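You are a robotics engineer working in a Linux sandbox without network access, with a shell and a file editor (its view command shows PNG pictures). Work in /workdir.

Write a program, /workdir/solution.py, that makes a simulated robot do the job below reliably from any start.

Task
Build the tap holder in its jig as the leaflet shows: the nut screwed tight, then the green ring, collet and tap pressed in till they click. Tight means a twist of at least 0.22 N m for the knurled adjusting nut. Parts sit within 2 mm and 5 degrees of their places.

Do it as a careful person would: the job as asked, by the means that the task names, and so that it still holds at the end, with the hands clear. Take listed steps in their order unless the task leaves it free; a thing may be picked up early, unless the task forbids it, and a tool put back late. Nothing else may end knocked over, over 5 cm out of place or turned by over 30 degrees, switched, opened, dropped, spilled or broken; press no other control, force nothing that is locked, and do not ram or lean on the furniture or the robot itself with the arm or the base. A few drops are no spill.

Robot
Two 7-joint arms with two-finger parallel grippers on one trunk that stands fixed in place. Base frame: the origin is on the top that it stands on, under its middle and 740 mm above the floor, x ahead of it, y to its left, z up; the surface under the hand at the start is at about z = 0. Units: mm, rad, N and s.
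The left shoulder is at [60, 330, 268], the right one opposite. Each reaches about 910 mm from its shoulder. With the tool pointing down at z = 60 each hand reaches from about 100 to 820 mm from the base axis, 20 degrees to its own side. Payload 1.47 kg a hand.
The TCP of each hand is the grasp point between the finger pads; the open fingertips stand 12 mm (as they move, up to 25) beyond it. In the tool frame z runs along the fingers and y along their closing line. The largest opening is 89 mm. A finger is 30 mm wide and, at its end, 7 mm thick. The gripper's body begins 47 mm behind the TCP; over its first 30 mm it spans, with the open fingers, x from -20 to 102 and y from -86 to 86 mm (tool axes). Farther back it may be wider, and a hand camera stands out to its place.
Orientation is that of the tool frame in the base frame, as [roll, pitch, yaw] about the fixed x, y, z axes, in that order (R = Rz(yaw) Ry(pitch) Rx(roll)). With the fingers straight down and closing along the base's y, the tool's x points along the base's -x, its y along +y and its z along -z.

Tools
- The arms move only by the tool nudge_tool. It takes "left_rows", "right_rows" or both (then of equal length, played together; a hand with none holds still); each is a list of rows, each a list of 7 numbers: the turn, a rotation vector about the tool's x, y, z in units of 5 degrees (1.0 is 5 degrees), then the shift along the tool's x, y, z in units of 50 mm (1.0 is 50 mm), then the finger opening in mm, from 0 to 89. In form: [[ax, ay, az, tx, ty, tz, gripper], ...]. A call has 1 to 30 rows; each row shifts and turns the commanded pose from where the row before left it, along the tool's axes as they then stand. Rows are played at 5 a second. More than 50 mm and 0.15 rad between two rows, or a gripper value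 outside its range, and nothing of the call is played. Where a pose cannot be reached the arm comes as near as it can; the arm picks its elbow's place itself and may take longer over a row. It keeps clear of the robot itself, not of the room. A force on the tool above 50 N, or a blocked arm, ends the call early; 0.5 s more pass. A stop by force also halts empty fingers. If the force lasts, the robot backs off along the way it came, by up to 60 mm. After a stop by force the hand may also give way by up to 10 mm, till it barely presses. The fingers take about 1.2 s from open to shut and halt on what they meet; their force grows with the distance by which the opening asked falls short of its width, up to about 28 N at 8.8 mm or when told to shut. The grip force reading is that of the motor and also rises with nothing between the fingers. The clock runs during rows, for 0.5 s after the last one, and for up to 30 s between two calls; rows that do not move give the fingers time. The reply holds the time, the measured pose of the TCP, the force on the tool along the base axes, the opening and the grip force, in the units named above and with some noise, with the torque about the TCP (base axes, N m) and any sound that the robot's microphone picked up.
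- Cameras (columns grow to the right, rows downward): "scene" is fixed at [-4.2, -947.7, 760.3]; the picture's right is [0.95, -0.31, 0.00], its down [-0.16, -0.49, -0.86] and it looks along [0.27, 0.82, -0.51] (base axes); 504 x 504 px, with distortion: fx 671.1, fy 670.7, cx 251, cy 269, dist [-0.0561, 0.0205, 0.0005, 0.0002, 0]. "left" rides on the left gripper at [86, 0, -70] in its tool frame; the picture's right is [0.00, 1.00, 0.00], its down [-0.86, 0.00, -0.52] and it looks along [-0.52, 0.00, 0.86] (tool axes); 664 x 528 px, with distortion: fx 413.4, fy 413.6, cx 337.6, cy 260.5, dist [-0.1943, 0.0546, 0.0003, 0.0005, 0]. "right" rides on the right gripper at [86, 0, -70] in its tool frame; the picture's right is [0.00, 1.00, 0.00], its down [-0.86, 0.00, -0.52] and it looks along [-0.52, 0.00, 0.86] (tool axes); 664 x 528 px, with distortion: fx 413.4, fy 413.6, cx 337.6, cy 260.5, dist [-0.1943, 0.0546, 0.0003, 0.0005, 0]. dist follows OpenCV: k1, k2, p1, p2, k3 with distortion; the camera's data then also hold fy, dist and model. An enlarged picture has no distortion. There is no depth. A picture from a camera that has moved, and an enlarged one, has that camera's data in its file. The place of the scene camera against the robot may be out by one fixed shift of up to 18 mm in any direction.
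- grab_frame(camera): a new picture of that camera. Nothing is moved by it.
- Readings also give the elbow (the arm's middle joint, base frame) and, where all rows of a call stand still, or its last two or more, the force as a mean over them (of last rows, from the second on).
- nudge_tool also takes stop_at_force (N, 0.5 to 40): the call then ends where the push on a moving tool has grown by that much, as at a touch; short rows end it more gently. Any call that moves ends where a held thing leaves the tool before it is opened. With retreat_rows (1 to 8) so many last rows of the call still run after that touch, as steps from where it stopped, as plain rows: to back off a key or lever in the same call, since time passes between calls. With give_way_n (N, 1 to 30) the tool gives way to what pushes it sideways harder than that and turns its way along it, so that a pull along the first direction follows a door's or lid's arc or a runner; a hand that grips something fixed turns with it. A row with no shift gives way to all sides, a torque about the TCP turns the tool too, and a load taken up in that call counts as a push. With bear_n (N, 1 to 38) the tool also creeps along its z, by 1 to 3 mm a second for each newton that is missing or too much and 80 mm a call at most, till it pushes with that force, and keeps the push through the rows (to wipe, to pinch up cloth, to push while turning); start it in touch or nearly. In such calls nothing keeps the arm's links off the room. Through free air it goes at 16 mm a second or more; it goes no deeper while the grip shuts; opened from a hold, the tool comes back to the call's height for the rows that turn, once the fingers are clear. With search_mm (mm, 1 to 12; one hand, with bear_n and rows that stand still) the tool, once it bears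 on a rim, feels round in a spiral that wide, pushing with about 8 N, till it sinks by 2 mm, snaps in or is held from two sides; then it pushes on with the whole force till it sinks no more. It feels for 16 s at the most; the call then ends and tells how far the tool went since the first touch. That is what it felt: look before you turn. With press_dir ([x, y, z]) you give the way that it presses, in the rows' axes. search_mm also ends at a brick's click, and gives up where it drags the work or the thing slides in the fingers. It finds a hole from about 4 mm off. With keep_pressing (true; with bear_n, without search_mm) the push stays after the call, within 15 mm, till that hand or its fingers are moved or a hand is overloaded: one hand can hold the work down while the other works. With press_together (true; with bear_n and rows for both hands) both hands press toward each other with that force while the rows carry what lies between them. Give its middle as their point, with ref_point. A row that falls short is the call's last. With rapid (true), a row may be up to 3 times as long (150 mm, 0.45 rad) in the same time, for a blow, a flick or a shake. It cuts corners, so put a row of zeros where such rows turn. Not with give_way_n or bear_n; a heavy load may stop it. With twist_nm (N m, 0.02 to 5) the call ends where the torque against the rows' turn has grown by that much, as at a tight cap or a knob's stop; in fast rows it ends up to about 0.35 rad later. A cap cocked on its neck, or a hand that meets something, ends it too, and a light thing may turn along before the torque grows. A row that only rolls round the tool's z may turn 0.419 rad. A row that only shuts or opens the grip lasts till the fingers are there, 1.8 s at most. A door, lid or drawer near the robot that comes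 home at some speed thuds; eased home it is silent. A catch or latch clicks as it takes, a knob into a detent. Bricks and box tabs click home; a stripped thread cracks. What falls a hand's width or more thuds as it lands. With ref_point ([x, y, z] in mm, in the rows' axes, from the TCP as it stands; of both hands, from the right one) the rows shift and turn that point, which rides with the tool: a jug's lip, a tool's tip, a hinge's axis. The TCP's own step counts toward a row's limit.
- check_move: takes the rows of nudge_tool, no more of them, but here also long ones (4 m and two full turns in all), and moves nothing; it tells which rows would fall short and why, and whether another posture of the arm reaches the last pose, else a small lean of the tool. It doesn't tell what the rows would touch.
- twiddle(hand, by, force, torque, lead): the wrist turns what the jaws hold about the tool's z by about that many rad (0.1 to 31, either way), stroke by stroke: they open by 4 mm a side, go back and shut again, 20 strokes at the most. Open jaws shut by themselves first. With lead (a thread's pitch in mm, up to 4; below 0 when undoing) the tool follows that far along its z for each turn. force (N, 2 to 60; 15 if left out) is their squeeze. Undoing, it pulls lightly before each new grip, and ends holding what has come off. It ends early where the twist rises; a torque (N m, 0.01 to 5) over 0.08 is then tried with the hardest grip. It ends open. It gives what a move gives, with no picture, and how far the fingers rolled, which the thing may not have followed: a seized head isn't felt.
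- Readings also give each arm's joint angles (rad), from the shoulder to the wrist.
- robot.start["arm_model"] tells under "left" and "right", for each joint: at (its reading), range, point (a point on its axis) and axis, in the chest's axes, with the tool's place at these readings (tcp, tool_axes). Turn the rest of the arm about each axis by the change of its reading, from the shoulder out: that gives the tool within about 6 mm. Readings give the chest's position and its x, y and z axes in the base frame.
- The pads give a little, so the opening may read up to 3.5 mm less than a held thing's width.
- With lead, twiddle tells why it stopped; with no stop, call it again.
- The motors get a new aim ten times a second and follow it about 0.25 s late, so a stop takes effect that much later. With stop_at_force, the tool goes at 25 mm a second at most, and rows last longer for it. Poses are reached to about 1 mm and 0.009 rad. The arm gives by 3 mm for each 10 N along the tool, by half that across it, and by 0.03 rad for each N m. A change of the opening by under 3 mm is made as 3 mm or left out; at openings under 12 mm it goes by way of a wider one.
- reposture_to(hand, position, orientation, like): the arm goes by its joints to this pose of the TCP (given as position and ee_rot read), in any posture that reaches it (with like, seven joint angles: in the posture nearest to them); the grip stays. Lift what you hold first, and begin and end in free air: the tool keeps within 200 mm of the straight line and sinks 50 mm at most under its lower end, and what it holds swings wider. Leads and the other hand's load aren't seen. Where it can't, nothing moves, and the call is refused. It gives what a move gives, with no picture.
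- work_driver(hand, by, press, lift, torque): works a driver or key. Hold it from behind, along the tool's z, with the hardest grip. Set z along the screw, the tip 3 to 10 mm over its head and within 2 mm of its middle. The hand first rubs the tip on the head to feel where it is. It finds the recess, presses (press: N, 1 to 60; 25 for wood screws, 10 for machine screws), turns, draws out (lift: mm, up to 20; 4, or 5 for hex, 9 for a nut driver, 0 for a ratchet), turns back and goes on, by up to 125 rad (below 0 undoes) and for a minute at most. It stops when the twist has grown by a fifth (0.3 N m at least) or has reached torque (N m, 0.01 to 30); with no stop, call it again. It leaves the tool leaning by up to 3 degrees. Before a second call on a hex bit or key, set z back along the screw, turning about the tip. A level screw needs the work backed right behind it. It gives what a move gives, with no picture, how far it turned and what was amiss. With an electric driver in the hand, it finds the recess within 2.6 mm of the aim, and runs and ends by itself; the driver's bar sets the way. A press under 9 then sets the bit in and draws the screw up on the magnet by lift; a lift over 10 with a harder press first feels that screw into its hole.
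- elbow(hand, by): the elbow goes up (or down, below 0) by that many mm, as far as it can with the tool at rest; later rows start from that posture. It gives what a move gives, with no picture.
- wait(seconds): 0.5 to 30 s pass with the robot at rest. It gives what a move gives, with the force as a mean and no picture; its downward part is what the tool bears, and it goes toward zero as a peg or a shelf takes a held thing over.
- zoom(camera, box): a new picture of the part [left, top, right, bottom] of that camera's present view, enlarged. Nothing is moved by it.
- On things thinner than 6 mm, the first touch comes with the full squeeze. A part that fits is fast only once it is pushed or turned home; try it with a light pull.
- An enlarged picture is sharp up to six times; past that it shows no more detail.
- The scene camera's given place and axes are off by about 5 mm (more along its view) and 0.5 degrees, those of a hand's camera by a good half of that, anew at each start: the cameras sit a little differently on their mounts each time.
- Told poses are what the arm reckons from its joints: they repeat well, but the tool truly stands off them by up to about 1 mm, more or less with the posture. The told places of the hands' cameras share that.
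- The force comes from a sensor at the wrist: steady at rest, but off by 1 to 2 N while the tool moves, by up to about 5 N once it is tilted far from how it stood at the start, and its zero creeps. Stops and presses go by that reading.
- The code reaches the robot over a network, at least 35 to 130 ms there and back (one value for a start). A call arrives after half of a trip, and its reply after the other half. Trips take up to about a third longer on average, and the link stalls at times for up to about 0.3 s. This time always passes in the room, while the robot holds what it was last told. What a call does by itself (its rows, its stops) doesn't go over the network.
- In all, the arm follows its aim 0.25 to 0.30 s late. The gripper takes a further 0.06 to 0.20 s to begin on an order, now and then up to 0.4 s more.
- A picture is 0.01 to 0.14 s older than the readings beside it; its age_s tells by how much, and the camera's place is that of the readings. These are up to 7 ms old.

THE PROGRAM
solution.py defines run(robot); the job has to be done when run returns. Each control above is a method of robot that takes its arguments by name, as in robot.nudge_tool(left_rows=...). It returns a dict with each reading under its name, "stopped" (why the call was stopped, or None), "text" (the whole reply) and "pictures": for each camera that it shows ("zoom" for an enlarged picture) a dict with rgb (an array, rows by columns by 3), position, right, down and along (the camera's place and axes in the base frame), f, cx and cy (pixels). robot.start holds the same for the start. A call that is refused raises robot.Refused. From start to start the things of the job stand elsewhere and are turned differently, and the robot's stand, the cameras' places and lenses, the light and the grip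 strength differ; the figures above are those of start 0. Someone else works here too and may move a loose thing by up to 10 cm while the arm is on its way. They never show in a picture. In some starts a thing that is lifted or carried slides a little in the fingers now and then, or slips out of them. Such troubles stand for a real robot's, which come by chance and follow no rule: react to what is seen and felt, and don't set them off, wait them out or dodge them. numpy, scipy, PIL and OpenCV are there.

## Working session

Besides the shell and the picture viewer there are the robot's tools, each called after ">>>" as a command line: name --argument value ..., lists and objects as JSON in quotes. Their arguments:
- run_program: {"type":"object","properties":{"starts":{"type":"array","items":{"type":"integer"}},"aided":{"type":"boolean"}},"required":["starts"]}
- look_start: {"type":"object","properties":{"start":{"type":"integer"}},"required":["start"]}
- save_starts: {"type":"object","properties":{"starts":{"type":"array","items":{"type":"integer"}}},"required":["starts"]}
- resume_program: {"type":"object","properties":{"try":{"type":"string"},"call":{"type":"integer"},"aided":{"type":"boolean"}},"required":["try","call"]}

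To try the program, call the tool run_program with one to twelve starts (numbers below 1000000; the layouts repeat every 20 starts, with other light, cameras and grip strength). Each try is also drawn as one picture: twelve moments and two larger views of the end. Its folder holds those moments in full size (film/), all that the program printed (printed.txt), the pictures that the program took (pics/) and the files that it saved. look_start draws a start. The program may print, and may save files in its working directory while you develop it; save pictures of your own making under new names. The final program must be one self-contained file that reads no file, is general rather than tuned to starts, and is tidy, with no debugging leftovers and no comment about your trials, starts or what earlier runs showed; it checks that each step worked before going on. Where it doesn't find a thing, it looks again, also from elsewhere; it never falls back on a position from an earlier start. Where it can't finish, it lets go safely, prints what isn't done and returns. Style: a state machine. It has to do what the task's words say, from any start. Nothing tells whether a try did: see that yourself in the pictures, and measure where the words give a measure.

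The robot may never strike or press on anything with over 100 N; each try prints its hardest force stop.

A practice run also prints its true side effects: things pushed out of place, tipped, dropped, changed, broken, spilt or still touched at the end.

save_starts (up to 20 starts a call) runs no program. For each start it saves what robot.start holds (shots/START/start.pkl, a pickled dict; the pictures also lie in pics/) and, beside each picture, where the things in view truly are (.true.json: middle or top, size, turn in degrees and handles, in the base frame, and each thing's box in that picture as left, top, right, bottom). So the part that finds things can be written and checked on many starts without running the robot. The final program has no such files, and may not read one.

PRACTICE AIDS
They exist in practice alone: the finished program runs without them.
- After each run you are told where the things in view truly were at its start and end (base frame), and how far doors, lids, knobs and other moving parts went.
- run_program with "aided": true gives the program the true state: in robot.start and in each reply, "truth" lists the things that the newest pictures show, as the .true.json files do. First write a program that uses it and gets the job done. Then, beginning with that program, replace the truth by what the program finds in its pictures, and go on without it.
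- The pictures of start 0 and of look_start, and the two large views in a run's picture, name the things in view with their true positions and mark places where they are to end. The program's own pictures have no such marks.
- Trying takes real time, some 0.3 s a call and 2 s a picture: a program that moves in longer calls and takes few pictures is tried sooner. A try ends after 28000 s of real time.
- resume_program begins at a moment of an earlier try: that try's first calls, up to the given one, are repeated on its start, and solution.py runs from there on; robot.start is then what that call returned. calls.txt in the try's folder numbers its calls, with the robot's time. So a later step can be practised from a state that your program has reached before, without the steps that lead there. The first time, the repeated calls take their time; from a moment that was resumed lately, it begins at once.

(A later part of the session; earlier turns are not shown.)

```bash
cd /workdir && cat src/40* src/50*
```

```text
# ---------------------------------------------------------------- arms

DOWN = np.diag([-1.0, 1.0, -1.0])
WIDE_OPEN = 89.0


def pointing_down(yaw, pitch=0.0):
    """Tool axes with the fingers down; a positive pitch tips the hand toward its camera's side."""
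    return turn(Z, yaw) @ DOWN @ turn(Y, -pitch)


def tip_depth(opening):
    """How far the fingertips stand beyond the TCP."""
    return np.interp(opening, [0, 12, 22, 35, 44, 55, 70, 89], [24.6, 25.4, 25.5, 24.9, 23.9, 22.3, 19, 12.4])


def fingers(opening, closed=None):
    """Blocks round the fingers in the tool frame, with all they sweep when they shut to `closed`."""
    closed = opening if closed is None else closed
    tip, inner, outer = tip_depth(closed), closed / 2, opening / 2
    root, knuckle = tip_depth(opening) - 40, 51 + 0.4 * opening
    blocks = [((-15.5, 15.5), (inner, outer + 7), (root, tip)),
              ((-9.5, 9.5), (outer, outer + 13), (root - 5, tip - 9)),
              ((-10, 10), (outer + 3, (outer + 13 + knuckle) / 2), (-70, root + 4)),
              ((-10, 10), (outer + 3, knuckle), (-90, root - 14))]
    return [Box(DARK, x, np.multiply(y, side), z) for x, y, z in blocks for side in (1, -1)]


PALM = [Box(PALE, (-24, 24), (-50, 50), (-90, -47)), Box(PALE, (-38, 38), (-50, 50), (-150, -90)),
        Box(PALE, (-45, 45), (-45, 45), (-290, -150)), Box(DARK, (-58, -30), (-18, 18), (-122, -82)),
        Box(DARK, (70, 112), (-15, 15), (-104, -62)), Box(DARK, (30, 95), (-15, 15), (-130, -90))]


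@cache
def bulk(opening, closed=None):
    """The low and high corners of the hand's blocks, with the fingertips cut short and room round the rest."""
    low, high = np.array([(block.low, block.high) for block in fingers(opening, closed) + PALM]).transpose(1, 0, 2)
    high[:2, 2] -= 2
    margin = np.repeat([0, 1, 2, 3, 6], [2, 2, 2, 2, len(PALM)])[:, None]
    return low - margin, high + margin


def angle_about(axis, u, v):
    return np.arctan2(np.cross(u, v) @ axis, (u * v).sum(-1) - (u @ axis) * (v @ axis))


def two_turns(a, b, u, v, sign):
    """Angles s and t with turn(a, s) turn(b, t) u = v, for axes square to each other."""
    along_a, along_b = v @ a, u @ b
    with np.errstate(invalid="ignore"):
        across = sign * np.sqrt((u * u).sum(-1) - along_a ** 2 - along_b ** 2)
    between = along_a[:, None] * a + along_b[:, None] * b + across[:, None] * np.cross(a, b)
    return angle_about(a, between, v), angle_about(b, u, between)


class Arm:
    """The kinematics of one arm."""

    def __init__(self, model, chest):
        self.at, self.range = np.array(model["at"]), np.array(model["range"])
        self.point, self.axis = np.array(model["point"]) + chest, unit(model["axis"])
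        axes = Rotation.from_matrix(np.array(model["tool_axes"]).T).as_matrix()
        self.home = frame(axes, np.array(model["tcp"]) + chest)

    def joint(self, i, angle):
        R = turn(self.axis[i], angle)
        return frame(R, self.point[i] - R @ self.point[i])

    def link(self, q, last):
        T = np.eye(4)
        for i in range(last + 1):
            T = T @ self.joint(i, q[..., i] - self.at[i])
        return T

    def tool(self, q):
        return self.link(q, 6) @ self.home

    def forearm(self, q):
        """Points from the elbow to the wrist."""
        return apply(self.link(q, 3), np.linspace(self.point[3], self.point[4], 8))

    def postures(self, T):
        """Joint angles that give the tool's pose, sampled over the last joint's range."""
        axis, shoulder, elbow, wrist = self.axis, self.point[1], self.point[3], self.point[4]
        rolls = np.arange(*self.range[6], 0.05) - self.at[6]
        t7, s4, s5, s1 = grid(rolls, (1, -1), (1, -1), (1, -1)).T
        G = T @ np.linalg.inv(self.home) @ self.joint(6, -t7)
        reach = np.linalg.norm(apply(G, wrist) - shoulder, axis=1)
        upper, fore = np.linalg.norm(shoulder - elbow), np.linalg.norm(wrist - elbow)
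        cos = (upper ** 2 + fore ** 2 - reach ** 2) / (2 * upper * fore)
        t4 = angle_about(axis[3], wrist - elbow, shoulder - elbow) + s4 * np.arccos(np.clip(cos, -1, 1))
        t5, t6 = two_turns(axis[4], axis[5], apply(np.linalg.inv(G), shoulder) - wrist,
                           apply(self.joint(3, -t4), shoulder) - wrist, s5)
        solved = (abs(cos) < 0.99) & np.isfinite(t5)
        if not solved.any():
            return np.zeros((0, 7))
        G, t4, t5, t6, t7, s1 = (a[solved] for a in (G, t4, t5, t6, t7, s1))
        R = (G @ self.joint(5, -t6) @ self.joint(4, -t5) @ self.joint(3, -t4))[:, :3, :3]
        t1, t2 = np.nan_to_num(two_turns(axis[0], axis[1], np.tile(axis[2], (len(R), 1)), R @ axis[2], s1))
        t3 = angle_about(axis[2], axis[1], turn(axis[1], -t2) @ turn(axis[0], -t1) @ R @ axis[1])
        middle = self.range.mean(1)
        q = wrap(np.stack([t1, t2, t3, t4, t5, t6, t7], 1) + self.at - middle) + middle
        return q[((q > self.range[:, 0] + 0.05) & (q < self.range[:, 1] - 0.05)).all(1)]

    def posture(self, T, like=None):
        """The easiest joint angles for a pose, with the elbow up, and how strained they are."""
        q = self.postures(T)
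        if not len(q):
            return None, np.inf
        room = np.minimum(q - self.range[:, 0], self.range[:, 1] - q)
        strain = (q ** 2 @ (0.15, 0, 0.6, 0, 0.3, 0, 0.03) + (np.maximum(0.35 - room, 0) ** 2).sum(1) * 12
                  + np.maximum(480 - apply(self.link(q, 3), self.point[3])[:, 2], 0) / 120
                  + np.maximum(0.35 - q[:, 5], 0) * 3 + np.maximum(0.2 - room[:, 3], 0) * 25)
        best = (strain + (0 if like is None else 3 * ((q - like) ** 2).sum(1))).argmin()
        return q[best], strain[best]


class Trouble(Exception):
    """A move went wrong, or the held part has left the fingers."""


class Hand:
    """One arm with its gripper and camera."""

    def __init__(self, robot, name):
        self.robot, self.name, self.side = robot, name, 1 if name == "left" else -1
        self.arm = Arm(robot.start["arm_model"][name], np.array(robot.start["chest position"]))
        self.camera = Camera(robot.start["pictures"][name])
        self.sounds = ""
        self.read(robot.start)
        self.aim, self.opening, self.held_width = self.pose, WIDE_OPEN, None

    def read(self, reply):
        def own(key):
            return np.array(reply[f"{self.name}_{key}"], float)

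        self.pose = frame(Rotation.from_euler("xyz", own("ee_rot")).as_matrix(), own("position"))
        self.q, self.width, self.force = own("joint angles"), float(own("grip_width")), own("wrist_force")
        self.stopped = reply.get("stopped") or ""
        self.sounds += str(reply.get("heard") or "")

    def call(self, control, aim=None, **arguments):
        """Runs a control of the robot that is to end at `aim`."""
        self.read(getattr(self.robot, control)(**arguments))
        arrived = aim is not None and not self.stopped and self.is_at(aim, 2.5)
        self.aim = aim if arrived else self.pose
        if self.held_width is not None and self.width < self.held_width - 4:
            self.held_width = None
            raise Trouble("the part left the fingers")

    def is_at(self, T, within):
        off, turned = T[:3, 3] - self.pose[:3, 3], rotation_between(self.pose, T)
        return np.linalg.norm(off) < within and np.linalg.norm(turned) < within / 80

    def rows(self, poses):
        return [[*(rotation_between(a, b) / deg(5)).tolist(), *((b - a)[:3, 3] @ a[:3, :3] / 50).tolist(), self.opening]
                for a, b in zip([self.aim, *poses], poses)]

    def way(self, goals, step, sweep):
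        return [pose for a, b in zip([self.aim, *goals], goals) for pose in between(a, b, step, sweep)]

    def play(self, poses, aim, **guard):
        self.call("nudge_tool", aim, **{f"{self.name}_rows": self.rows(poses)}, **guard)

    def move(self, *goals, step=40.0, sweep=0.14, must_reach=True, **guard):
        """Goes through the poses in straight lines; tells whether it got there without the guard stopping it."""
        poses = self.way(goals, step, sweep)
        for first in range(0, len(poses), 30):
            leg = poses[first:first + 30]
            self.play(leg, leg[-1], **guard)
            if self.stopped and not guard:
                raise Trouble(self.stopped)
            if self.stopped or not self.is_at(leg[-1], 12):
                if must_reach and not self.stopped:
                    raise Trouble("the arm fell short")
                return False
        return True

    def can_move(self, *goals):
        rows = self.rows(self.way(goals, 400.0, 1.0))
        return "fall short" not in self.robot.check_move(**{f"{self.name}_rows": rows})["text"]

    def shift(self, by, **how):
        return self.move(shifted(self.aim, by), **how)

    def advance(self, direction, distance, force=4.0, step=1.5):
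        """Feels its way ahead till something stands firm; gives the distance that was left."""
        end = self.pose[:3, 3] + direction * distance
        for _ in range(8):
            arrived = self.shift(direction * distance, step=step, stop_at_force=force)
            distance, before = (end - self.pose[:3, 3]) @ direction, distance
            if arrived or distance < 0.3 or distance > before - 0.6:
                break
        return distance

    def push_to_click(self, limit):
        """From a light touch, pushes down harder and harder till there is a click or the force is at the limit,
        then eases off. The arm yields sideways under load, so each step also steers it back."""
        start, rest, pushed = self.pose, self.force, np.zeros(3)
        while "snap" not in self.sounds and (self.force - rest)[2] < limit and pushed[2] > -40:
            by = ((start - self.pose)[:3, 3] + 0.2 * (self.force - rest)) * (1, 1, 0) - 2.5 * Z
            self.play([shifted(self.aim, np.clip(by, -2.5, 2.5))], None)
            if self.stopped:
                return
            pushed += np.clip(by, -2.5, 2.5)
        self.play(self.way([shifted(self.aim, -pushed)], 5.0, 1.0), None)

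    def grip(self, opening):
        self.opening, self.held_width = float(min(opening, WIDE_OPEN)), None
        self.move(self.aim)

    def reposture(self, T, q):
        try:
            self.call("reposture_to", T, hand=self.name, position=T[:3, 3].tolist(), like=q.tolist(),
                      orientation=Rotation.from_matrix(T[:3, :3]).as_euler("xyz").tolist())
        except self.robot.Refused:
            return False
        if self.stopped:
            raise Trouble(self.stopped)
        return True

    def look(self, target=None, radius=None):
        """A picture of all that lies within the radius of the target, or of the whole view."""
        box = self.camera.box(self.pose, target, radius)
        picture = self.robot.zoom(camera=self.name, box=box)["pictures"]["zoom"]
        return View(picture, self.camera, self.pose, self.width)


# ---------------------------------------------------------------- the bench

TABLE = np.array([400.0, 0, 0])

# How far a pose may be out, in three shifts and three turns.
ROUGH = np.array([3, 3, 3, 0.15, 0.15, 0.15])
CLOSE = np.array([2, 2, 0.7, 0.02, 0.02, 0.02])
SLIDING = np.array([10, 10, 0, 0, 0, 0.1])


def attitudes_of(kind, lean, grain):
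    """The ways in which a part may rest at this lean, with its mark at the origin; and the mark's height."""
    R = turn(Y, deg(lean))
    count = 1 + int(np.sin(deg(lean)) * np.pi * kind.shape.size / grain / (3.2 if kind.is_ring else 2))
    turned = turn(Z, np.arange(count) * 2 * np.pi / count) @ R
    return frame(turned, -turned @ Z * kind.mark), -((kind.shape.cloud(4.0) - Z * kind.mark) @ R[2]).min()


def best_of(things):
    return max(things, key=lambda thing: thing.quality, default=None)


class Bench:
    """What is known of the things on the table."""

    def __init__(self):
        self.furniture = {TRUNK: Thing(TRUNK, np.eye(4))}
        self.loose, self.built, self.false_leads = [], [], []

    def things(self, but=None):
        return [thing for thing in (*self.furniture.values(), *self.loose, *self.built) if thing is not but]

    def near(self, place, radius, but=None):
        return [thing for thing in self.things(but)
                if np.linalg.norm((thing.cloud(12.0) - place)[:, :2], axis=1).min() < radius]

    def cloud(self, step, but=None):
        return np.vstack([thing.cloud(step) for thing in self.things(but)])

    def sightings(self, kind):
        return [thing for thing in self.loose if thing.shape is kind.shape]

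    def place_furniture(self, views, shape, look, yaws, reach, grain):
        """Finds a piece of furniture: where it last stood, or else anywhere by the way it looks at first."""
        def fitted(model, pose):
            return best_of(align([view], model, pose, SLIDING, grain * 1.3)
                           for view in showing(views, apply(pose, model.middle)) or views)

        best = fitted(shape, self.furniture[shape].pose) if shape in self.furniture else None
        if not is_sure(best):
            places = TABLE + grid(span(*reach, grain), span(-480, 480, grain), [0])
            places = places[np.any([view.shows(places) & (view.tinted(MAT, places, 30) < 0.3) for view in views], 0)]
            scored = search(views, look, [flat(0, 0, 0, yaw) for yaw in yaws], places, grain)
            best = best_of(fitted(look, pose) for pose in best_few(look, scored, 6))
        if is_sure(best):
            self.furniture[shape] = Thing(shape, best.pose, best.outline, best.colour)

    def find_furniture(self, overhead, ahead):
        self.place_furniture(ahead, LEAFLET, LEAFLET, span(-2.7, -0.45, 0.05), (0, 380), 9)
        if JIG not in self.furniture:
            self.place_furniture(overhead, JIG, JIG, span(-np.pi / 2, np.pi / 2, 0.13)[1:], (-280, 200), 5)
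        for each in BOARDS:
            self.place_furniture(overhead, each.bare, each.full, span(-np.pi, np.pi, 0.1)[1:], (-280, 200), 7)
        return len(self.furniture) == 3 + len(BOARDS)

    def ground(self, around, reach, grain, but=None):
        """The places round a point on which a part may rest."""
        places = around * (1, 1, 0) + grid(span(-reach[0], reach[0], grain), span(-reach[1], reach[1], grain), [0])
        cloud, levels = self.cloud(8.0, but), [places]
        for height in (10, 20, 38):
            support = KDTree(cloud[abs(cloud[:, 2] - height) < 1.5] * (1, 1, 0))
            levels.append(places[support.query(places, distance_upper_bound=10)[0] < 10] + Z * height)
        return np.vstack(levels + [self.furniture[JIG].pose[:3, 3] + np.outer(span(15, 125, grain), Z)])

    def clashes(self, thing, others):
        """Whether the thing would take up the room of the table or of one of the others."""
        core = apply(thing.pose, thing.shape.core())
        inside = core[:, 2] < -1
        for other in others:
            if np.linalg.norm(other.centre - thing.centre) < 0.7 * (other.shape.size + thing.shape.size):
                inside |= other.shape.contains(apply(np.linalg.inv(other.pose), core))
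        return inside.mean() > 0.25

    def candidates(self, kind, views, ground, grain, others):
        """The poses on the ground that go best with the views, each after its score."""
        scored = []
        for lean in kind.leans:
            attitudes, height = attitudes_of(kind, lean, grain)
            places = ground + Z * height
            places = places[np.any([view.tinted(kind.colour, places, 0.35 * kind.width) > 0.15 for view in views], 0)]
            scored += search(views, kind.shape, attitudes, places, grain)
        scored.sort(key=lambda s: -s[0])
        return list(islice((s for s in scored if not self.clashes(Thing(kind.shape, s[1]), others)), 150))

    def is_new(self, kind, place):
        return all(np.linalg.norm((place - thing.centre)[:2]) > 30 for thing in self.sightings(kind))

    def at_station(self, kind, views):
        """A part of this kind that stands at its place on a board."""
        poses = [self.furniture[each.bare].pose @ flat(*place) for each in BOARDS if each.bare in self.furniture
                 for owner, place in each.stations if owner is kind]
        best = best_of(align(showing(views, pose[:3, 3]), kind.shape, pose, CLOSE, 3.0)
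                       for pose in poses if self.is_new(kind, pose[:3, 3]) and self.doubt(pose[:3, 3]) < 0.2)
        return best if best and best.outline > 0.3 and best.colour > 0.4 else None

    def doubt(self, place):
        """What speaks against a part being at the place: looks there that were in vain, and a far reach."""
        in_vain = sum(np.linalg.norm((place - other)[:2]) < 30 for other in self.false_leads)
        return 0.15 * in_vain + 0.12 * ramp(place[0], 520, 580)

    def spot(self, kind, views):
        """The likeliest sign of a part of this kind among what the known things don't account for."""
        others = self.things()
        fresh = [view.apart_from(others, kind.colour) for view in views]
        scored = self.candidates(kind, fresh, self.ground(TABLE, (330, 550), 2.5), 2.5, others)
        things = [(score, Thing(kind.shape, pose)) for score, pose in scored if score > 0.35]
        things = [(score - self.doubt(t.centre), t) for score, t in things if self.is_new(kind, t.centre)]
        score, lead = max(things, key=lambda s: s[0], default=(0, None))
        nearby = [(score, t.pose) for score, t in things if np.linalg.norm(t.centre - lead.centre) < 60]
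        best = best_of(align(showing(views, lead.centre), kind.shape, pose, ROUGH, 3.5)
                       for pose in best_few(kind.shape, nearby, 6))
        if is_sure(best) and best.outline > 0.55:
            return best
        return lead if score > (0.35 if kind.colour == SHINY else 0.6) else None

    def take_stock(self, views, wanted):
        """Notes where those of the wanted parts seem to be whose places aren't known."""
        for find in (self.at_station, self.spot):
            for kind in PLAINEST_FIRST:
                for _ in range(wanted.count(kind) - len(self.sightings(kind))):
                    lead = find(kind, views)
                    self.loose += [lead] if lead else []

    def make_out(self, lead, views, reach):
        """Puts the exact pose of a part in place of the lead, from close views; gives None if it isn't there."""
        kind = KIND_OF[lead.shape]
        others = [thing for thing in self.near(lead.centre, reach + 60, lead)
                  if thing not in self.loose or is_sure(thing)]
        ground = self.ground(lead.centre, [reach + kind.shape.size / 4] * 2, 2.0, lead)
        scored = self.candidates(kind, [view.with_streaks() for view in views], ground, 2.0, others)
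        fits = [align(views, kind.shape, pose, ROUGH, 3.0) for pose in (lead.pose, *best_few(kind.shape, scored, 10))]
        best = max((fit for fit in fits if not self.clashes(fit, others)), default=None,
                   key=lambda fit: fit.quality - 0.004 * np.linalg.norm(fit.centre - lead.centre))
        best = best and align(views, kind.shape, best.pose, ROUGH, 1.5, screens=others)
        if not is_sure(best):
            return None
        self.loose[self.loose.index(lead)] = best
        return best
```

```bash
cd /workdir && cat src/55*
```

```text
# ---------------------------------------------------------------- planning

YAWS = deg(np.arange(0, 360, 30))
STEEPEST = deg(62)


def aimed(target, distance, yaw, pitch):
    """The tool's pose at which its camera looks at the target from that far."""
    R = pointing_down(yaw, pitch)
    return frame(R, target - R @ apply(LENS, Z * distance))


def lowest(tool, low, high):
    """The height of the lowest corner of each block."""
    return tool[2, 3] + np.minimum(low * tool[2, :3], high * tool[2, :3]).sum(-1)


def lean_of(hold):
    """The angle between the fingers and the axis of the part in them."""
    return angle_between(hold[:3, 2], -Z)


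def can_insert(kind, hold):
    return lean_of(hold) < deg(60 if kind is TAP else 18)


def can_stand(kind, hold):
    """Whether the hand keeps clear of the table when it stands the part on it."""
    return lean_of(hold) < STEEPEST and lowest(np.linalg.inv(hold), *bulk(kind.width + 14, kind.width)).min() > 3


@cache
def holds(kind):
    """The ways to hold a part, each as a cost and the part's pose in the tool frame."""
    low, high = kind.grip
    line = np.outer(np.linspace(low, high, 15) - (low + high) / 2, Z)
    found = []
    for lean in deg([sign * a for a in (12, 25, 33, 39, 45, 55, 65, 77, 90, 103, 115) for sign in (1, -1)] + [0]):
        R = turn(Y, lean) @ DOWN
        for aside, depth in grid((0, 5, -5, 10, -10), np.arange(-12, 21, 1.0 if kind.is_ring else 2.0)):
            contact = line @ R.T + (aside, 0, -depth)
            inset = np.min([15 - abs(contact[:, 0]), -contact[:, 2], contact[:, 2] + 38], 0)
            cover = min(ramp(inset, 0, 3 if kind.is_ring else 6).mean() * max((high - low) / 22, 1), 1)
            if cover < 0.15:
                continue
            hold = frame(R, (aside, 0, tip_depth(kind.width) - depth) - R @ Z * (low + high) / 2)
            if can_insert(kind, hold):
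                cost = abs(lean) * 4 + 0.3 * max(-lowest(np.linalg.inv(hold), *bulk(kind.width)).min() - 1, 0)
            else:
                cost = 7 if can_stand(kind, hold) and kind is not TAP else 14
            found.append((cost + 8 * (1 - cover) + 0.04 * abs(aside) + 0.01 * depth, hold))
    return found


@dataclass
class Grasp:
    tool: np.ndarray
    hold: np.ndarray
    opening: float


class Planner:
    """Finds poses and ways for one hand, and the part that it may hold, clear of the things on the bench."""

    def __init__(self, hand, bench, load=None):
        self.hand, self.bench, self.blocks = hand, bench, bulk(hand.opening)
        if load is not None:
            low, high = bulk(round(hand.width))
            self.blocks = np.vstack([low, load.min(0)]), np.vstack([high, load.max(0)])

    @staticmethod
    def room(tool, blocks, cloud, table=True):
        """How far the blocks, which ride on the tool, stay from the table and the cloud."""
        low, high = blocks
        points = (cloud - tool[:3, 3]) @ tool[:3, :3]
        points = points[((points > low.min(0) - 25) & (points < high.max(0) + 25)).all(1)]
        gaps = np.maximum(low[:, None] - points, points - high[:, None]).max(2)
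        return min(gaps.min(initial=25), lowest(tool, low, high).min() if table else 25)

    def forearm_is_clear(self, q):
        leaflet = self.bench.furniture.get(LEAFLET)
        points = self.hand.arm.forearm(q)
        return leaflet is None or np.linalg.norm(leaflet.cloud(30.0)[:, None] - points, axis=-1).min() > 70

    def strain(self, tool):
        """How awkward the pose is for the arm."""
        q, strain = self.hand.arm.posture(tool)
        if q is None or not self.forearm_is_clear(q):
            return np.inf
        cramped = 25 - self.room(tool, bulk(WIDE_OPEN), TRUNK.cloud(20.0), table=False)
        return strain + 0.15 * abs(q - self.hand.q).max() + 0.2 * cramped

    def travel(self, goal):
        """Takes the hand up, over by its joints, and down to a pose; tells whether there was a way."""
        hand, arm, cloud = self.hand, self.hand.arm, self.bench.cloud(12.0)

        def is_clear(first, last):
            return all(self.room(arm.tool(q), self.blocks, cloud) > 12 and self.forearm_is_clear(q)
                       for q in np.linspace(first, last, 24)[1:-1])

        at_goal = arm.posture(goal)[0]
        for height in (200, 270, 340, 420) if LEAFLET in self.bench.furniture else (420,):
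            start, end = raised(hand.aim, height), raised(goal, height)
            first, last = arm.posture(start, hand.q)[0], arm.posture(end, at_goal)[0]
            if last is not None and is_clear(hand.q if first is None else first, last):
                if not hand.is_at(start, 3):
                    hand.move(start, must_reach=False)
                if is_clear(hand.q, last) and hand.reposture(end, last):
                    if hand.is_at(goal, 1.5) or hand.can_move(goal) and hand.move(goal, must_reach=False):
                        return True
                    break
        return False

    def glide(self, goal):
        """Takes the hand to a pose in straight lines, as low as is safe; tells whether there was such a way."""
        hand, cloud = self.hand, self.bench.cloud(8.0)
        for height in hand.aim[2, 3] + np.array([0, 40, 80, 130, 190]):
            way = raised(hand.aim, height), raised(goal, height), goal
            if all(self.room(T, self.blocks, cloud) > 14 for T in between(*way[:2], 20, 0.2)):
                return hand.can_move(*way) and hand.move(*way, step=30.0, must_reach=False)
        return False

    def travel_to_any(self, options):
        """Takes the empty hand to one of the poses, each given after a cost, that it reaches with ease."""
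        cloud = self.bench.cloud(12.0)
        rated = [(cost + self.strain(T), T) for cost, T in options if self.room(T, self.blocks, cloud) > 12]
        return any(self.travel(T) for cost, T in sorted(rated, key=lambda r: r[0])[:5] if cost < np.inf)

    def go_to_see(self, thing, distance, earlier, best_pitch=0):
        """Takes the camera to a slanting view of the thing, from another side than the earlier views."""
        options, probes = [], some(20, thing.cloud(8.0))[0]
        screens = self.bench.near(thing.centre, 150, thing)
        for yaw, pitch in grid(YAWS, best_pitch + deg([0, -12, 12])):
            T = aimed(thing.centre, distance, yaw, pitch)
            eye = apply(T, LENS[:3, 3])
            apart = min([angle_between(eye - thing.centre, view.eye - thing.centre) for view in earlier] + [1])
            hidden = sum(screen.hides(probes, eye).mean() for screen in screens)
            options.append((8 * max(0.62 - apart, 0) + 4 * hidden + 2 * abs(pitch - best_pitch), T))
        return self.travel_to_any(options)

    def carry(self, options):
        """Takes the held part to one of the poses of the tool, each given after a cost."""
        hand, cloud = self.hand, self.bench.cloud(8.0)
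        rated = [(cost + self.strain(T) + 0.3 * np.linalg.norm(rotation_between(hand.aim, T)), T)
                 for cost, T in options if self.room(T, self.blocks, cloud) > 6]
        return any(angle_between(hand.aim[:3, 2], T[:3, 2]) < deg(35) and self.glide(T) or self.travel(T)
                   for cost, T in sorted(rated, key=lambda r: r[0])[:8] if cost < np.inf)

    def grasp(self, part, failed):
        """The best way to take hold of a part as it lies, by choice unlike the tool's poses that have failed."""
        kind, axis = KIND_OF[part.shape], part.axis
        axis = Z if axis[2] > np.cos(deg(4)) else -axis if kind.is_ring and axis[2] < 0 else axis
        R = turn(Z, heading(axis)) @ turn(Y, angle_between(axis, Z))
        pose = frame(R, part.centre - axis * part.shape.middle[2])
        fine, coarse = self.bench.cloud(4.0, part), self.bench.cloud(12.0, part)
        own = part.shape.cloud(4.0)
        cloud = np.vstack([fine[np.linalg.norm(fine - part.centre, axis=1) < 55 + part.shape.size / 2],
                           coarse[np.linalg.norm(coarse - part.centre, axis=1) < 350],
                           apply(pose, own[np.hypot(*own.T[:2]) > kind.width / 2 + 2])])
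        costs, poses = map(np.array, zip(*holds(kind)))
        tools = pose @ frame(turn(Z, deg(np.arange(0, 360, 10))), np.zeros((36, 3)))[:, None] @ np.linalg.inv(poses)
        tilts, rolls = np.arccos(np.clip(-tools[..., 2, 2], -1, 1)), abs(tools[..., 2, 1])
        costs = np.where(tilts < STEEPEST, costs + tilts ** 2 + 4 * rolls, np.inf)
        for tool in failed:
            costs += 4 * (np.einsum("...ij,ij->...", tools[..., :3, :3], tool[:3, :3]) > 1 + 2 * np.cos(deg(20)))
        best, at_most, strains = None, np.inf, {}
        for i, j in zip(*np.unravel_index(np.argsort(costs, None), costs.shape)):
            tool, cost = tools[i, j], costs[i, j]
            if cost >= at_most:
                break
            if lowest(tool, *bulk(kind.width + 7, kind.width)).min() < 2.5:
                continue
            attitude = i, round(poses[j][0, 2], 3), poses[j][2, 2] > 0
            if attitude not in strains:
                strains[attitude] = 0.6 * self.strain(tool)
            for spare, extra in (16, 0), (7, 1.5):
                total = cost + strains[attitude] + extra
                if total < at_most:
                    low, high = bulk(kind.width + spare, kind.width)
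                    if self.room(tool, (low, high), cloud) > 2.3:
                        sideways = self.room(tool, (low, high - 5 * Z), cloud)
                        total += 0.4 * max(7 - sideways, 0)
                        if total < at_most:
                            best, at_most = Grasp(tool, poses[j], kind.width + spare), total - 0.05
        return best

    def resting_places(self, kind, hold):
        """Poses of the tool, each after a cost, that put the held part on a free spot from which it is
        nearer to going in: standing if the hand can do that, else lying where it can be taken from its top."""
        hand, standing = self.hand, can_stand(kind, hold) and kind is not TAP
        lean = 0 if standing else max(lean_of(hold) - STEEPEST, 0) if kind.is_ring else deg(76 if kind is BODY else 90)
        up = hold[:3, :3].T @ -Z
        R = turn(Y, lean) @ turn(Z, np.pi - heading(up)) if lean else np.eye(3)
        height = -((kind.shape.cloud(4.0) - kind.shape.middle) @ R[2]).min()
        spots = grid(span(230, 480, 25), hand.side * span(-40, 460, 25), [0])
        free = KDTree(self.bench.cloud(8.0) * (1, 1, 0)).query(spots)[0] - kind.shape.size / 2
        costs = np.linalg.norm(spots - (400, hand.side * 240, 0), axis=1) / 200 - np.minimum(free, 90) / 30
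        options = []
        for _ in range(4):
            spot, cost = spots[costs.argmin()], costs.min()
            costs[np.linalg.norm(spots - spot, axis=1) < 70] = np.inf
            for yaw in YAWS:
                pose = frame(turn(Z, yaw) @ R, spot + Z * height) @ frame(p=-kind.shape.middle)
                tool = pose @ np.linalg.inv(hold)
                if lean and not kind.is_ring:
                    regrasp = frame(turn(Z, yaw) @ pointing_down(0, -deg(50)), spot + Z * 40)
                    if self.room(regrasp, bulk(kind.width + 16), self.bench.cloud(12.0)) > 5:
                        options.append((cost + self.strain(regrasp), tool))
                elif self.room(tool, bulk(kind.width + 14), self.bench.cloud(12.0), table=False) > 8:
                    options.append((cost, tool))
        return options
```

```bash
cd /workdir && cat src/60*
```

```text
# ---------------------------------------------------------------- the job

class State(Enum):
    SURVEY = auto()
    CALIBRATE = auto()
    TAKE_STOCK = auto()
    FIND = auto()
    GRASP = auto()
    SET_DOWN = auto()
    INSERT = auto()
    KEY = auto()
    SCREW = auto()
    PRESS = auto()
    CHECK = auto()
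    RECOVER = auto()
    FINISH = auto()
    END = auto()


@dataclass(frozen=True)
class Step:
    kind: Kind
    top: float      # the height of the part's top once it is home
    then: State     # what follows once it has gone in

    @property
    def seat(self):
        return self.top - self.kind.shape.height


LEAFLET_STEPS = [
    Step(BODY, 111.0, State.KEY), Step(FRICTION_DISC, 57.0, State.CHECK), Step(DRIVE_RING, 66.2, State.CHECK),
    Step(FRICTION_DISC, 70.2, State.CHECK), Step(PRESSURE_PLATE, 75.2, State.CHECK),
    Step(WAVE_SPRING, 80.2, State.CHECK), Step(WAVE_SPRING, 85.2, State.CHECK), Step(SLIP_WASHER, 88.2, State.CHECK),
    Step(NUT, 100.2, State.SCREW), Step(GREEN_RING, 111.0, State.PRESS), Step(COLLET, 123.0, State.PRESS),
    Step(TAP, 182.3, State.PRESS)]

TRIES_PER_STEP = 16
HOVER = 55.0            # above the mouth, where the camera sees both it and the held part
BLOCK_TO_SLOT = deg(54.0)   # from where the body's dogs meet the outside of the jig's blocks
THREAD_PITCH = 1.5
PRESS_LIMIT = 38.0
TIGHT = 0.33            # N m


class Job:
    """The state machine: the method of each state does its work and gives the next state."""

    def __init__(self, robot):
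        self.robot, self.bench = robot, Bench()
        self.hands = [Hand(robot, "left"), Hand(robot, "right")]
        self.hand, self.parked, self.calibrated = self.hands[0], [], []
        self.steps, self.tries, self.surveys = list(LEAFLET_STEPS), 0, 0
        self.overhead, self.ahead = [], []
        self.part = self.hold = self.axis = None
        self.swap_hands, self.failed_grasps = False, []

    def run(self):
        state = State.SURVEY
        while state is not State.END:
            if state in (State.SURVEY, State.FIND, State.RECOVER):
                self.tries += 1
                state = state if self.tries <= TRIES_PER_STEP else State.FINISH
            try:
                state = getattr(self, state.name.lower())()
            except (Trouble, self.robot.Refused) as trouble:
                print(f"{state.name.lower()}: {trouble}")
                state = State.END if state is State.FINISH else State.RECOVER

    @property
    def step(self):
        return self.steps[0]

    @property
    def kind(self):
        return self.steps[0].kind

    @property
    def planner(self):
        held = self.hand.held_width is not None
        return Planner(self.hand, self.bench, apply(self.hold, self.kind.shape.cloud(8.0)) if held else None)

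    def is_at_holder(self, place):
        return bool(self.bench.built) and np.linalg.norm(place[:2] - self.bench.built[0].pose[:2, 3]) < 15

    # ---- looking

    def park(self, hand):
        if hand not in self.parked:
            aside = [(0, frame(pointing_down(yaw), (150, hand.side * 680, 400))) for yaw in np.pi + deg([0, 45, -45])]
            if not Planner(hand, self.bench).travel_to_any(aside):
                raise Trouble("no way to park the arm")
            self.parked.append(hand)

    def use(self, hand):
        """Takes one hand for the work, with its fingers open and the other one out of its way."""
        for other in self.hands:
            if other is not hand:
                self.park(other)
        self.hand, self.parked = hand, [other for other in self.parked if other is not hand]
        if hand.opening < WIDE_OPEN:
            hand.grip(WIDE_OPEN)

    def survey(self):
        """Pictures of the whole table, from other places each time."""
        yaw, x, ys = [(0, 340, (330, 100)), (np.pi, 460, (380, 130)), (0, 400, (420, 30))][self.surveys % 3]
        self.surveys += 1
        self.overhead, self.ahead = [], []
        for hand in sorted(self.hands, key=lambda h: h is not self.hand):
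            self.use(hand)
            for y in ys:
                target = np.array([x, hand.side * y, 0.0])
                options = [(4 * abs(a), aimed(target, 532, yaw + a, deg(-37))) for a in deg([0, 20, -20, 45, -45])]
                if self.planner.travel_to_any(options):
                    self.overhead.append(hand.look(target, 255))
            target = np.array([600, hand.side * ys[1], 130.0])
            if self.planner.travel_to_any([(abs(a), aimed(target, 520, a, deg(8))) for a in deg([0, 20, -20])]):
                self.ahead.append(hand.look())
        complete = self.overhead and self.ahead and self.bench.find_furniture(self.overhead, self.ahead)
        if JIG not in self.bench.furniture or not complete and self.surveys < 3:
            return State.SURVEY
        return State.CALIBRATE if len(self.calibrated) < len(self.hands) else State.TAKE_STOCK

    def calibrate(self):
        """Finds how each camera sits on its mount, from views of the empty jig."""
        for hand in sorted(self.hands, key=lambda h: h is not self.hand):
            if hand in self.calibrated:
                continue
            self.use(hand)
            jig, views = self.bench.furniture[JIG], []
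            for distance, pitch in (380, 12), (190, 0), (190, -20), (260, 20), (190, 0):
                if self.planner.go_to_see(jig, distance, views, deg(pitch)):
                    views.append(hand.look(jig.centre, 85))
            views += [view for view in showing(self.overhead, jig.centre) if view.camera is hand.camera]
            jig = fit_mount(views, jig)
            if jig is None:
                del self.bench.furniture[JIG]
                return State.SURVEY
            self.bench.furniture[JIG] = jig
            self.calibrated.append(hand)
        self.bench.find_furniture(self.overhead, self.ahead)
        return State.TAKE_STOCK

    def take_stock(self):
        self.bench.loose = []
        self.bench.take_stock(self.overhead, [step.kind for step in self.steps])
        return State.FIND if self.bench.sightings(self.kind) else State.SURVEY

    def find(self):
        """Makes out the next part's pose from close by, and looks around if it isn't where it seemed to be."""
        bench, kind = self.bench, self.kind
        if not bench.sightings(kind):
            return State.SURVEY
        lead = min(bench.sightings(kind), key=lambda thing: np.linalg.norm(thing.centre - self.hand.pose[:3, 3]))
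        self.use(self.hands[int(lead.centre[1] < 0) ^ self.swap_hands])
        views = []
        for _ in range(2):
            if self.planner.go_to_see(lead, 240, views):
                views.append(self.hand.look(lead.centre, 42 + kind.shape.size / 2))
        if not views:
            self.swap_hands = not self.swap_hands
            return State.FIND
        self.part = bench.make_out(lead, views, 30)
        if self.part:
            for other in [thing for thing in bench.near(self.part.centre, 45, self.part) if thing in bench.loose]:
                bench.make_out(other, views, 10)
            return State.GRASP
        print(f"the {kind.name} isn't where it seemed to be")
        bench.loose.remove(lead)
        bench.false_leads.append(lead.centre)
        if len(bench.false_leads) % 2 == 0:
            return State.SURVEY
        views = []
        for _ in range(2):
            if self.planner.go_to_see(lead, 380, views):
                views.append(self.hand.look(lead.centre, 180))
        bench.take_stock(views, [step.kind for step in self.steps if step.kind is kind])
        return State.FIND

    # ---- handling

    def approach(self):
        """Takes the hand to where a grasp of the part begins; gives the grasp and how far it is from there."""
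        for _ in range(4):
            grasp = self.planner.grasp(self.part, self.failed_grasps)
            if grasp is None:
                break
            self.failed_grasps.append(grasp.tool)
            run_up = 40 + tip_depth(self.kind.width) - apply(grasp.hold, self.kind.shape.cloud(4.0))[:, 2].min()
            if self.planner.travel(shifted(grasp.tool, -grasp.tool[:3, 2] * run_up)) and self.hand.can_move(grasp.tool):
                return grasp, run_up
        return None, None

    def grasp(self):
        hand, kind, part = self.hand, self.kind, self.part
        grasp, run_up = self.approach()
        if grasp is None:
            self.swap_hands, self.failed_grasps = not self.swap_hands, []
            return State.FIND
        ahead = grasp.tool[:3, 2]
        hand.grip(grasp.opening)
        seen = align([hand.look(part.centre, 20 + kind.shape.size / 2)], kind.shape, part.pose, CLOSE, 3.0,
                     screens=self.bench.near(part.centre, 80, part))
        if not is_sure(seen) or np.linalg.norm(seen.centre - part.centre) > 3.5:
            print(f"the {kind.name} seems to have moved")
            self.failed_grasps.pop()
            return State.FIND
        goal = shifted(grasp.tool, seen.centre - part.centre)
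        hand.move(shifted(goal, -ahead * (run_up - 32)), step=15.0)
        short = hand.advance(ahead, run_up - 37, 6.0, 4.0)
        if short < 2:
            short = hand.advance(ahead, (goal - hand.pose)[:3, 3] @ ahead)
        if 2 > short > 0.3 and hand.stopped:
            hand.shift(-0.5 * ahead)
        if short < 3:
            hand.grip(0)
        if short >= 3 or abs(hand.width - kind.width) > 3.5:
            print(f"the fingers missed the {kind.name}")
            hand.grip(grasp.opening)
            hand.shift(-ahead * run_up, step=15.0)
            return State.FIND
        self.hold = shifted(grasp.hold, (goal - hand.pose)[:3, 3] @ goal[:3, :3] * (1, 0, 1))
        hand.held_width = hand.width
        self.bench.loose.remove(part)
        self.bench.false_leads, self.swap_hands, self.failed_grasps = [], False, []
        if self.is_at_holder(part.centre) and not hand.shift(Z * 12, step=1.5, stop_at_force=3.0):
            print(f"the {kind.name} is fast on the holder")
            self.let_go()
            return State.SCREW if kind is NUT else State.CHECK
        hand.move(shifted(hand.aim, Z * 12), shifted(hand.aim, Z * 24), shifted(hand.aim, Z * 55), step=16.0)
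        return State.INSERT if can_insert(kind, self.hold) else State.SET_DOWN

    def measure_hold(self, view):
        """Finds how the part now lies in the fingers."""
        shape, tool = self.kind.shape, view.tool
        pose, axes = tool @ self.hold, tool[:3, :3]
        middle = apply(pose, Z * np.mean(self.kind.grip))
        attitudes = [shifted(about(middle, turn(axes[:, 1], a)) @ pose, -middle) for a in deg(np.arange(-48, 49, 4))]
        places = middle + grid(span(-15, 15, 1), [0], span(-15, 15 + shape.height / 5, 1)) @ axes.T
        spread = [2.5, 0.7, 2.5, 0.005, 0.1, 0.005]
        expected, *others = (align([view], shape, start, spread, 2.5, axes) for start in
                             (pose, *best_few(shape, search([view], shape, attitudes, places, 1.5), 4)))
        best = max([expected, *others], key=lambda fit: fit.outline + 0.1 * (fit is expected))
        if best.outline > 0.35:
            self.hold = np.linalg.inv(tool) @ best.pose

    def let_go(self):
        """Opens the fingers and draws them clear."""
        hand, self.hold = self.hand, None
        hand.grip(self.kind.width + 14)
        back = shifted(hand.aim, -hand.aim[:3, 2] * 36)
        hand.move(back, shifted(back, Z * 10), step=12.0, must_reach=False)

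    def set_down(self):
        """Puts the held part on the table so that it can be taken in a better way."""
        hand, shape = self.hand, self.kind.shape
        self.measure_hold(hand.look(apply(hand.pose @ self.hold, shape.middle), 20 + shape.size / 2))
        places = self.planner.resting_places(self.kind, self.hold)
        if not self.planner.carry([(cost, shifted(T, Z * 25)) for cost, T in places]):
            raise Trouble("no place to put the part down")
        self.measure_hold(hand.look(apply(hand.pose @ self.hold, shape.middle), 20 + shape.size / 2))
        part = Thing(shape, hand.pose @ self.hold)
        if part.axis[2] > np.cos(deg(30)):
            hand.move(about(part.centre, swing(part.axis, Z)) @ hand.aim)
        gap = Thing(shape, hand.pose @ self.hold).cloud(4.0)[:, 2].min()
        if hand.advance(-Z, gap - 5, 5.0, 4.0) < 1:
            hand.advance(-Z, 9, 3.0, 1.0)
        self.bench.loose.append(Thing(shape, hand.pose @ self.hold))
        self.let_go()
        return State.FIND

    # ---- building

    def mouth(self):
        """What the next part goes on or into, and the height of its rim."""
        if not self.bench.built:
            return self.bench.furniture[JIG], 38.0
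        if self.kind is TAP:
            return self.bench.built[-1], self.bench.built[-1].pose[2, 3] + COLLET.shape.height
        return Thing(SHAFT_END, self.bench.built[0].pose), LEAFLET_STEPS[0].top

    def holding(self, height, yaw=0.0):
        """The tool's pose that holds the part upright on the holder's axis, with its lower end at that height."""
        R = turn(Z, yaw) @ swing(self.hand.aim[:3, :3] @ self.hold[:3, 2], Z) @ self.hand.aim[:3, :3]
        return frame(R, self.axis + Z * height - R @ self.hold[:3, 3])

    def held_height(self):
        return (self.hand.pose @ self.hold)[2, 3]

    def line_up(self):
        """Measures the held part and the mouth under it in one picture."""
        hand, (mouth, rim) = self.hand, self.mouth()
        part = Thing(self.kind.shape, hand.pose @ self.hold)
        eye = apply(hand.pose, LENS[:3, 3])
        top, bottom = apply(part.pose, Z * part.shape.height) - eye, self.axis + Z * rim - eye
        view = hand.look(eye + 150 * unit(unit(top) + unit(bottom)), 75 * angle_between(top, bottom) + 30)
        self.measure_hold(view)
        screens = [Thing(part.shape, hand.pose @ self.hold), *(t for t in self.bench.built[1:] if t is not mouth)]
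        seen = best_of(align([view], mouth.shape, shifted(mouth.pose, hand.pose[:3, 0] * off),
                             [1.5, 1.5, 0.1, 0.002, 0.002, 0.002], 2.5, screens=screens) for off in (0, 2, -2, 4, -4))
        if seen.outline > 0.3:
            self.axis = seen.pose[:3, 3] * (1, 1, 0)

    def enter(self, rim, aside):
        """Lowers the part past the rim with a twist, so that it slides in and doesn't jam; tells whether it did."""
        hand = self.hand
        twist = 0.0 if lean_of(self.hold) > deg(18) else 0.07 if hand.q[6] > 0 else -0.07
        start = shifted(self.holding(rim + 3, -4 * twist), hand.aim[:3, :2] @ aside * 1.2)
        centre = (start @ self.hold)[:3, 3]
        hand.move(start, step=15.0)
        hand.move(*(shifted(about(centre, turn(Z, twist * depth)) @ start, -Z * depth) for depth in range(1, 12)),
                  stop_at_force=7.0)
        return self.held_height() < rim - 4

    def lower(self):
        """Guides the part down as far as it goes; tells whether it may be let go there."""
        hand, seat = self.hand, self.step.seat
        if self.held_height() > seat + 18:
            hand.advance(-Z, self.held_height() - seat - 12, step=3.0)
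        hand.advance(-Z, self.held_height() - seat + (6 if self.kind is TAP else 2))
        return self.kind is not TAP or abs(self.held_height() - seat) < 4.5

    def insert(self):
        hand, (mouth, rim) = self.hand, self.mouth()
        self.axis = mouth.pose[:3, 3] * (1, 1, 0)
        options = [self.holding(rim + HOVER, yaw) for yaw in YAWS]
        roll = 0.6 if self.step.then in (State.KEY, State.SCREW) else 0
        postures = [hand.arm.posture(T)[0] for T in options]
        if not self.planner.carry([(roll * abs(q[6]), T) for q, T in zip(postures, options) if q is not None]):
            return State.SET_DOWN
        for aside in (0, 0), (0, 0), (1, 0), (-1, 0), (0, 1), (0, -1):
            for _ in range(3):
                self.line_up()
                if not can_insert(self.kind, self.hold):
                    return State.SET_DOWN
                if hand.is_at(self.holding(rim + HOVER), 5):
                    break
                hand.move(self.holding(rim + HOVER), step=15.0)
            hand.sounds = ""
            if self.enter(rim, aside) and self.lower():
                if self.kind is not BODY:
                    self.let_go()
                return self.step.then
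            print(f"the {self.kind.name} didn't go in")
            hand.shift(Z * (rim + HOVER - self.held_height()), step=12.0)
        return State.RECOVER if self.kind is TAP else State.SET_DOWN

    def spin(self, angle, **guard):
        """Turns the tool clockwise round the holder's axis; tells whether it got all the way."""
        start = self.hand.aim
        goals = [about(self.axis, turn(Z, -a)) @ start for a in np.linspace(0, angle, 2 + int(abs(angle) / 0.115))[1:]]
        return self.hand.move(*goals, sweep=0.03 if guard else 0.12, **guard)

    def key(self):
        """Turns the body till the dogs under its flange sit in the jig's slots."""
        hand, seat = self.hand, self.step.seat
        way = -1 if hand.q[6] > 0 else 1

        def is_down():
            return self.held_height() < seat + 2.2

        def lower_after(angle):
            hand.shift(Z * (seat + 12 - self.held_height()), step=6.0)
            self.spin(angle)
            hand.advance(-Z, 14)

        for _ in range(3):
            if not is_down():
                lower_after(deg(60) * way)
                if is_down():
                    way = -way
        for _ in range(3):
            if not is_down():
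                break
            hand.shift(Z * 1.0)
            if self.spin(deg(88) * way, twist_nm=0.12):
                break
            blocked = hand.pose
            if not self.spin(-deg(14) * way, twist_nm=0.12):
                hand.advance(-Z, 3)
                self.let_go()
                return State.CHECK
            backed = abs(rotation_between(blocked, hand.aim)[2])
            for angle in BLOCK_TO_SLOT + backed, deg(-2.5), deg(5), deg(-7.5), deg(10):
                lower_after(angle * way)
                if is_down():
                    break
        print("the body's dogs didn't find the slots")
        hand.shift(Z * (38 + HOVER - self.held_height()), step=12.0)
        return State.SET_DOWN if self.tries % 2 else State.INSERT

    def over_axis(self, height, opening):
        """The upright tool on the holder's axis, with its fingertips at that height."""
        aim = self.hand.aim
        return frame(swing(aim[:3, 2], -Z) @ aim[:3, :3], self.axis + Z * (height + tip_depth(opening)))

    def touch(self):
        """Feels for the top of the part from above; gives how much higher than home it is."""
        hand, top = self.hand, self.step.top
        opening = 26.0 if self.kind is GREEN_RING else 30.0 if self.kind.is_ring else 0.0
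        above = max(top, LEAFLET_STEPS[0].top) + 14
        if hand.opening != opening:
            hand.move(raised(hand.aim, above + 26), self.over_axis(above, opening), step=20.0)
            hand.grip(opening)
        else:
            clear = hand.pose[2, 3] - tip_depth(opening) + 4
            hand.move(shifted(hand.aim, Z * 4), self.over_axis(clear, opening), step=3.0)
        tips = hand.pose[2, 3] - tip_depth(opening)
        if tips < top + 6 or hand.advance(-Z, tips - top - 5, step=3.5) < 1:
            hand.advance(-Z, hand.pose[2, 3] - tip_depth(opening) - top + 5, step=1.0)
        return hand.pose[2, 3] - tip_depth(opening) - top

    def draw_back(self):
        self.hand.move(raised(self.hand.aim, max(self.step.top, LEAFLET_STEPS[0].top) + 45), step=15.0)

    def not_home(self):
        """Leaves the part to be looked for at the holder."""
        self.draw_back()
        self.bench.loose.append(Thing(self.kind.shape, flat(*self.axis[:2], self.step.seat + 5)))
        return State.FIND

    def screw(self):
        hand = self.hand
        hand.move(self.over_axis(self.step.seat + 8, self.kind.width), step=15.0)
        for _ in range(5):
            hand.call("twiddle", hand=hand.name, by=14, lead=THREAD_PITCH, torque=TIGHT)
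            hand.opening = max(hand.width, self.kind.width + 8)
            if "torque asked for" in hand.stopped:
                return State.CHECK
        return self.not_home()

    def press(self):
        hand = self.hand
        for _ in range(3):
            if not -2.5 < self.touch() < 12:
                break
            hand.push_to_click(PRESS_LIMIT)
            if "snap" in hand.sounds:
                return State.CHECK
        return self.not_home()

    def check(self):
        """Makes sure by its height that the part is home."""
        hand, step = self.hand, self.step
        off = self.touch()
        if off > 1.5 and step.then is State.CHECK:
            hand.advance(-Z, off + 3, 12.0)
            off = self.touch()
        if abs(off) > (2.2 if step.then is not State.PRESS else 5):
            print(f"the {step.kind.name} stands {off:.1f} mm from home")
            return self.not_home()
        self.draw_back()
        self.bench.built.append(Thing(step.kind.shape, shifted(self.bench.furniture[JIG].pose, Z * step.seat)))
        print(f"the {step.kind.name} is home ({off:+.1f} mm)")
        self.steps, self.tries = self.steps[1:], 0
        return State.FIND if self.steps else State.FINISH

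    def recover(self):
        """Gets the hand clear after a slip or a bump."""
        hand = self.hand
        if hand.held_width is not None or self.hold is None:
            hand.shift(Z * float(np.clip(230 - hand.pose[2, 3], 0, 60)), step=10.0, must_reach=False)
        if hand.held_width is not None:
            return State.INSERT if self.kind is TAP and can_insert(TAP, self.hold) else State.SET_DOWN
        if self.hold is None:
            return State.SURVEY if len(self.calibrated) < len(self.hands) else State.FIND
        x, y, z = middle = apply(hand.pose @ self.hold, self.kind.shape.middle)
        self.let_go()
        if self.is_at_holder(middle) and self.step.then is State.CHECK:
            return State.CHECK
        height = min(z, self.step.seat) if self.is_at_holder(middle) else 10
        self.bench.loose.append(Thing(self.kind.shape, flat(x, y, height)))
        return State.FIND

    def finish(self):
        """Lets go of what is still held, moves the hands away and tells what is left to do."""
        left = ", ".join(step.kind.name for step in self.steps)
        print(f"not fitted: {left}" if left else "the tap holder is built")
        if self.hand.held_width is not None:
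            self.hand.advance(-Z, self.held_height() + 10, step=3.0)
            self.let_go()
        for hand in self.hands:
            self.park(hand)
        return State.END


def run(robot):
    Job(robot).run()
```

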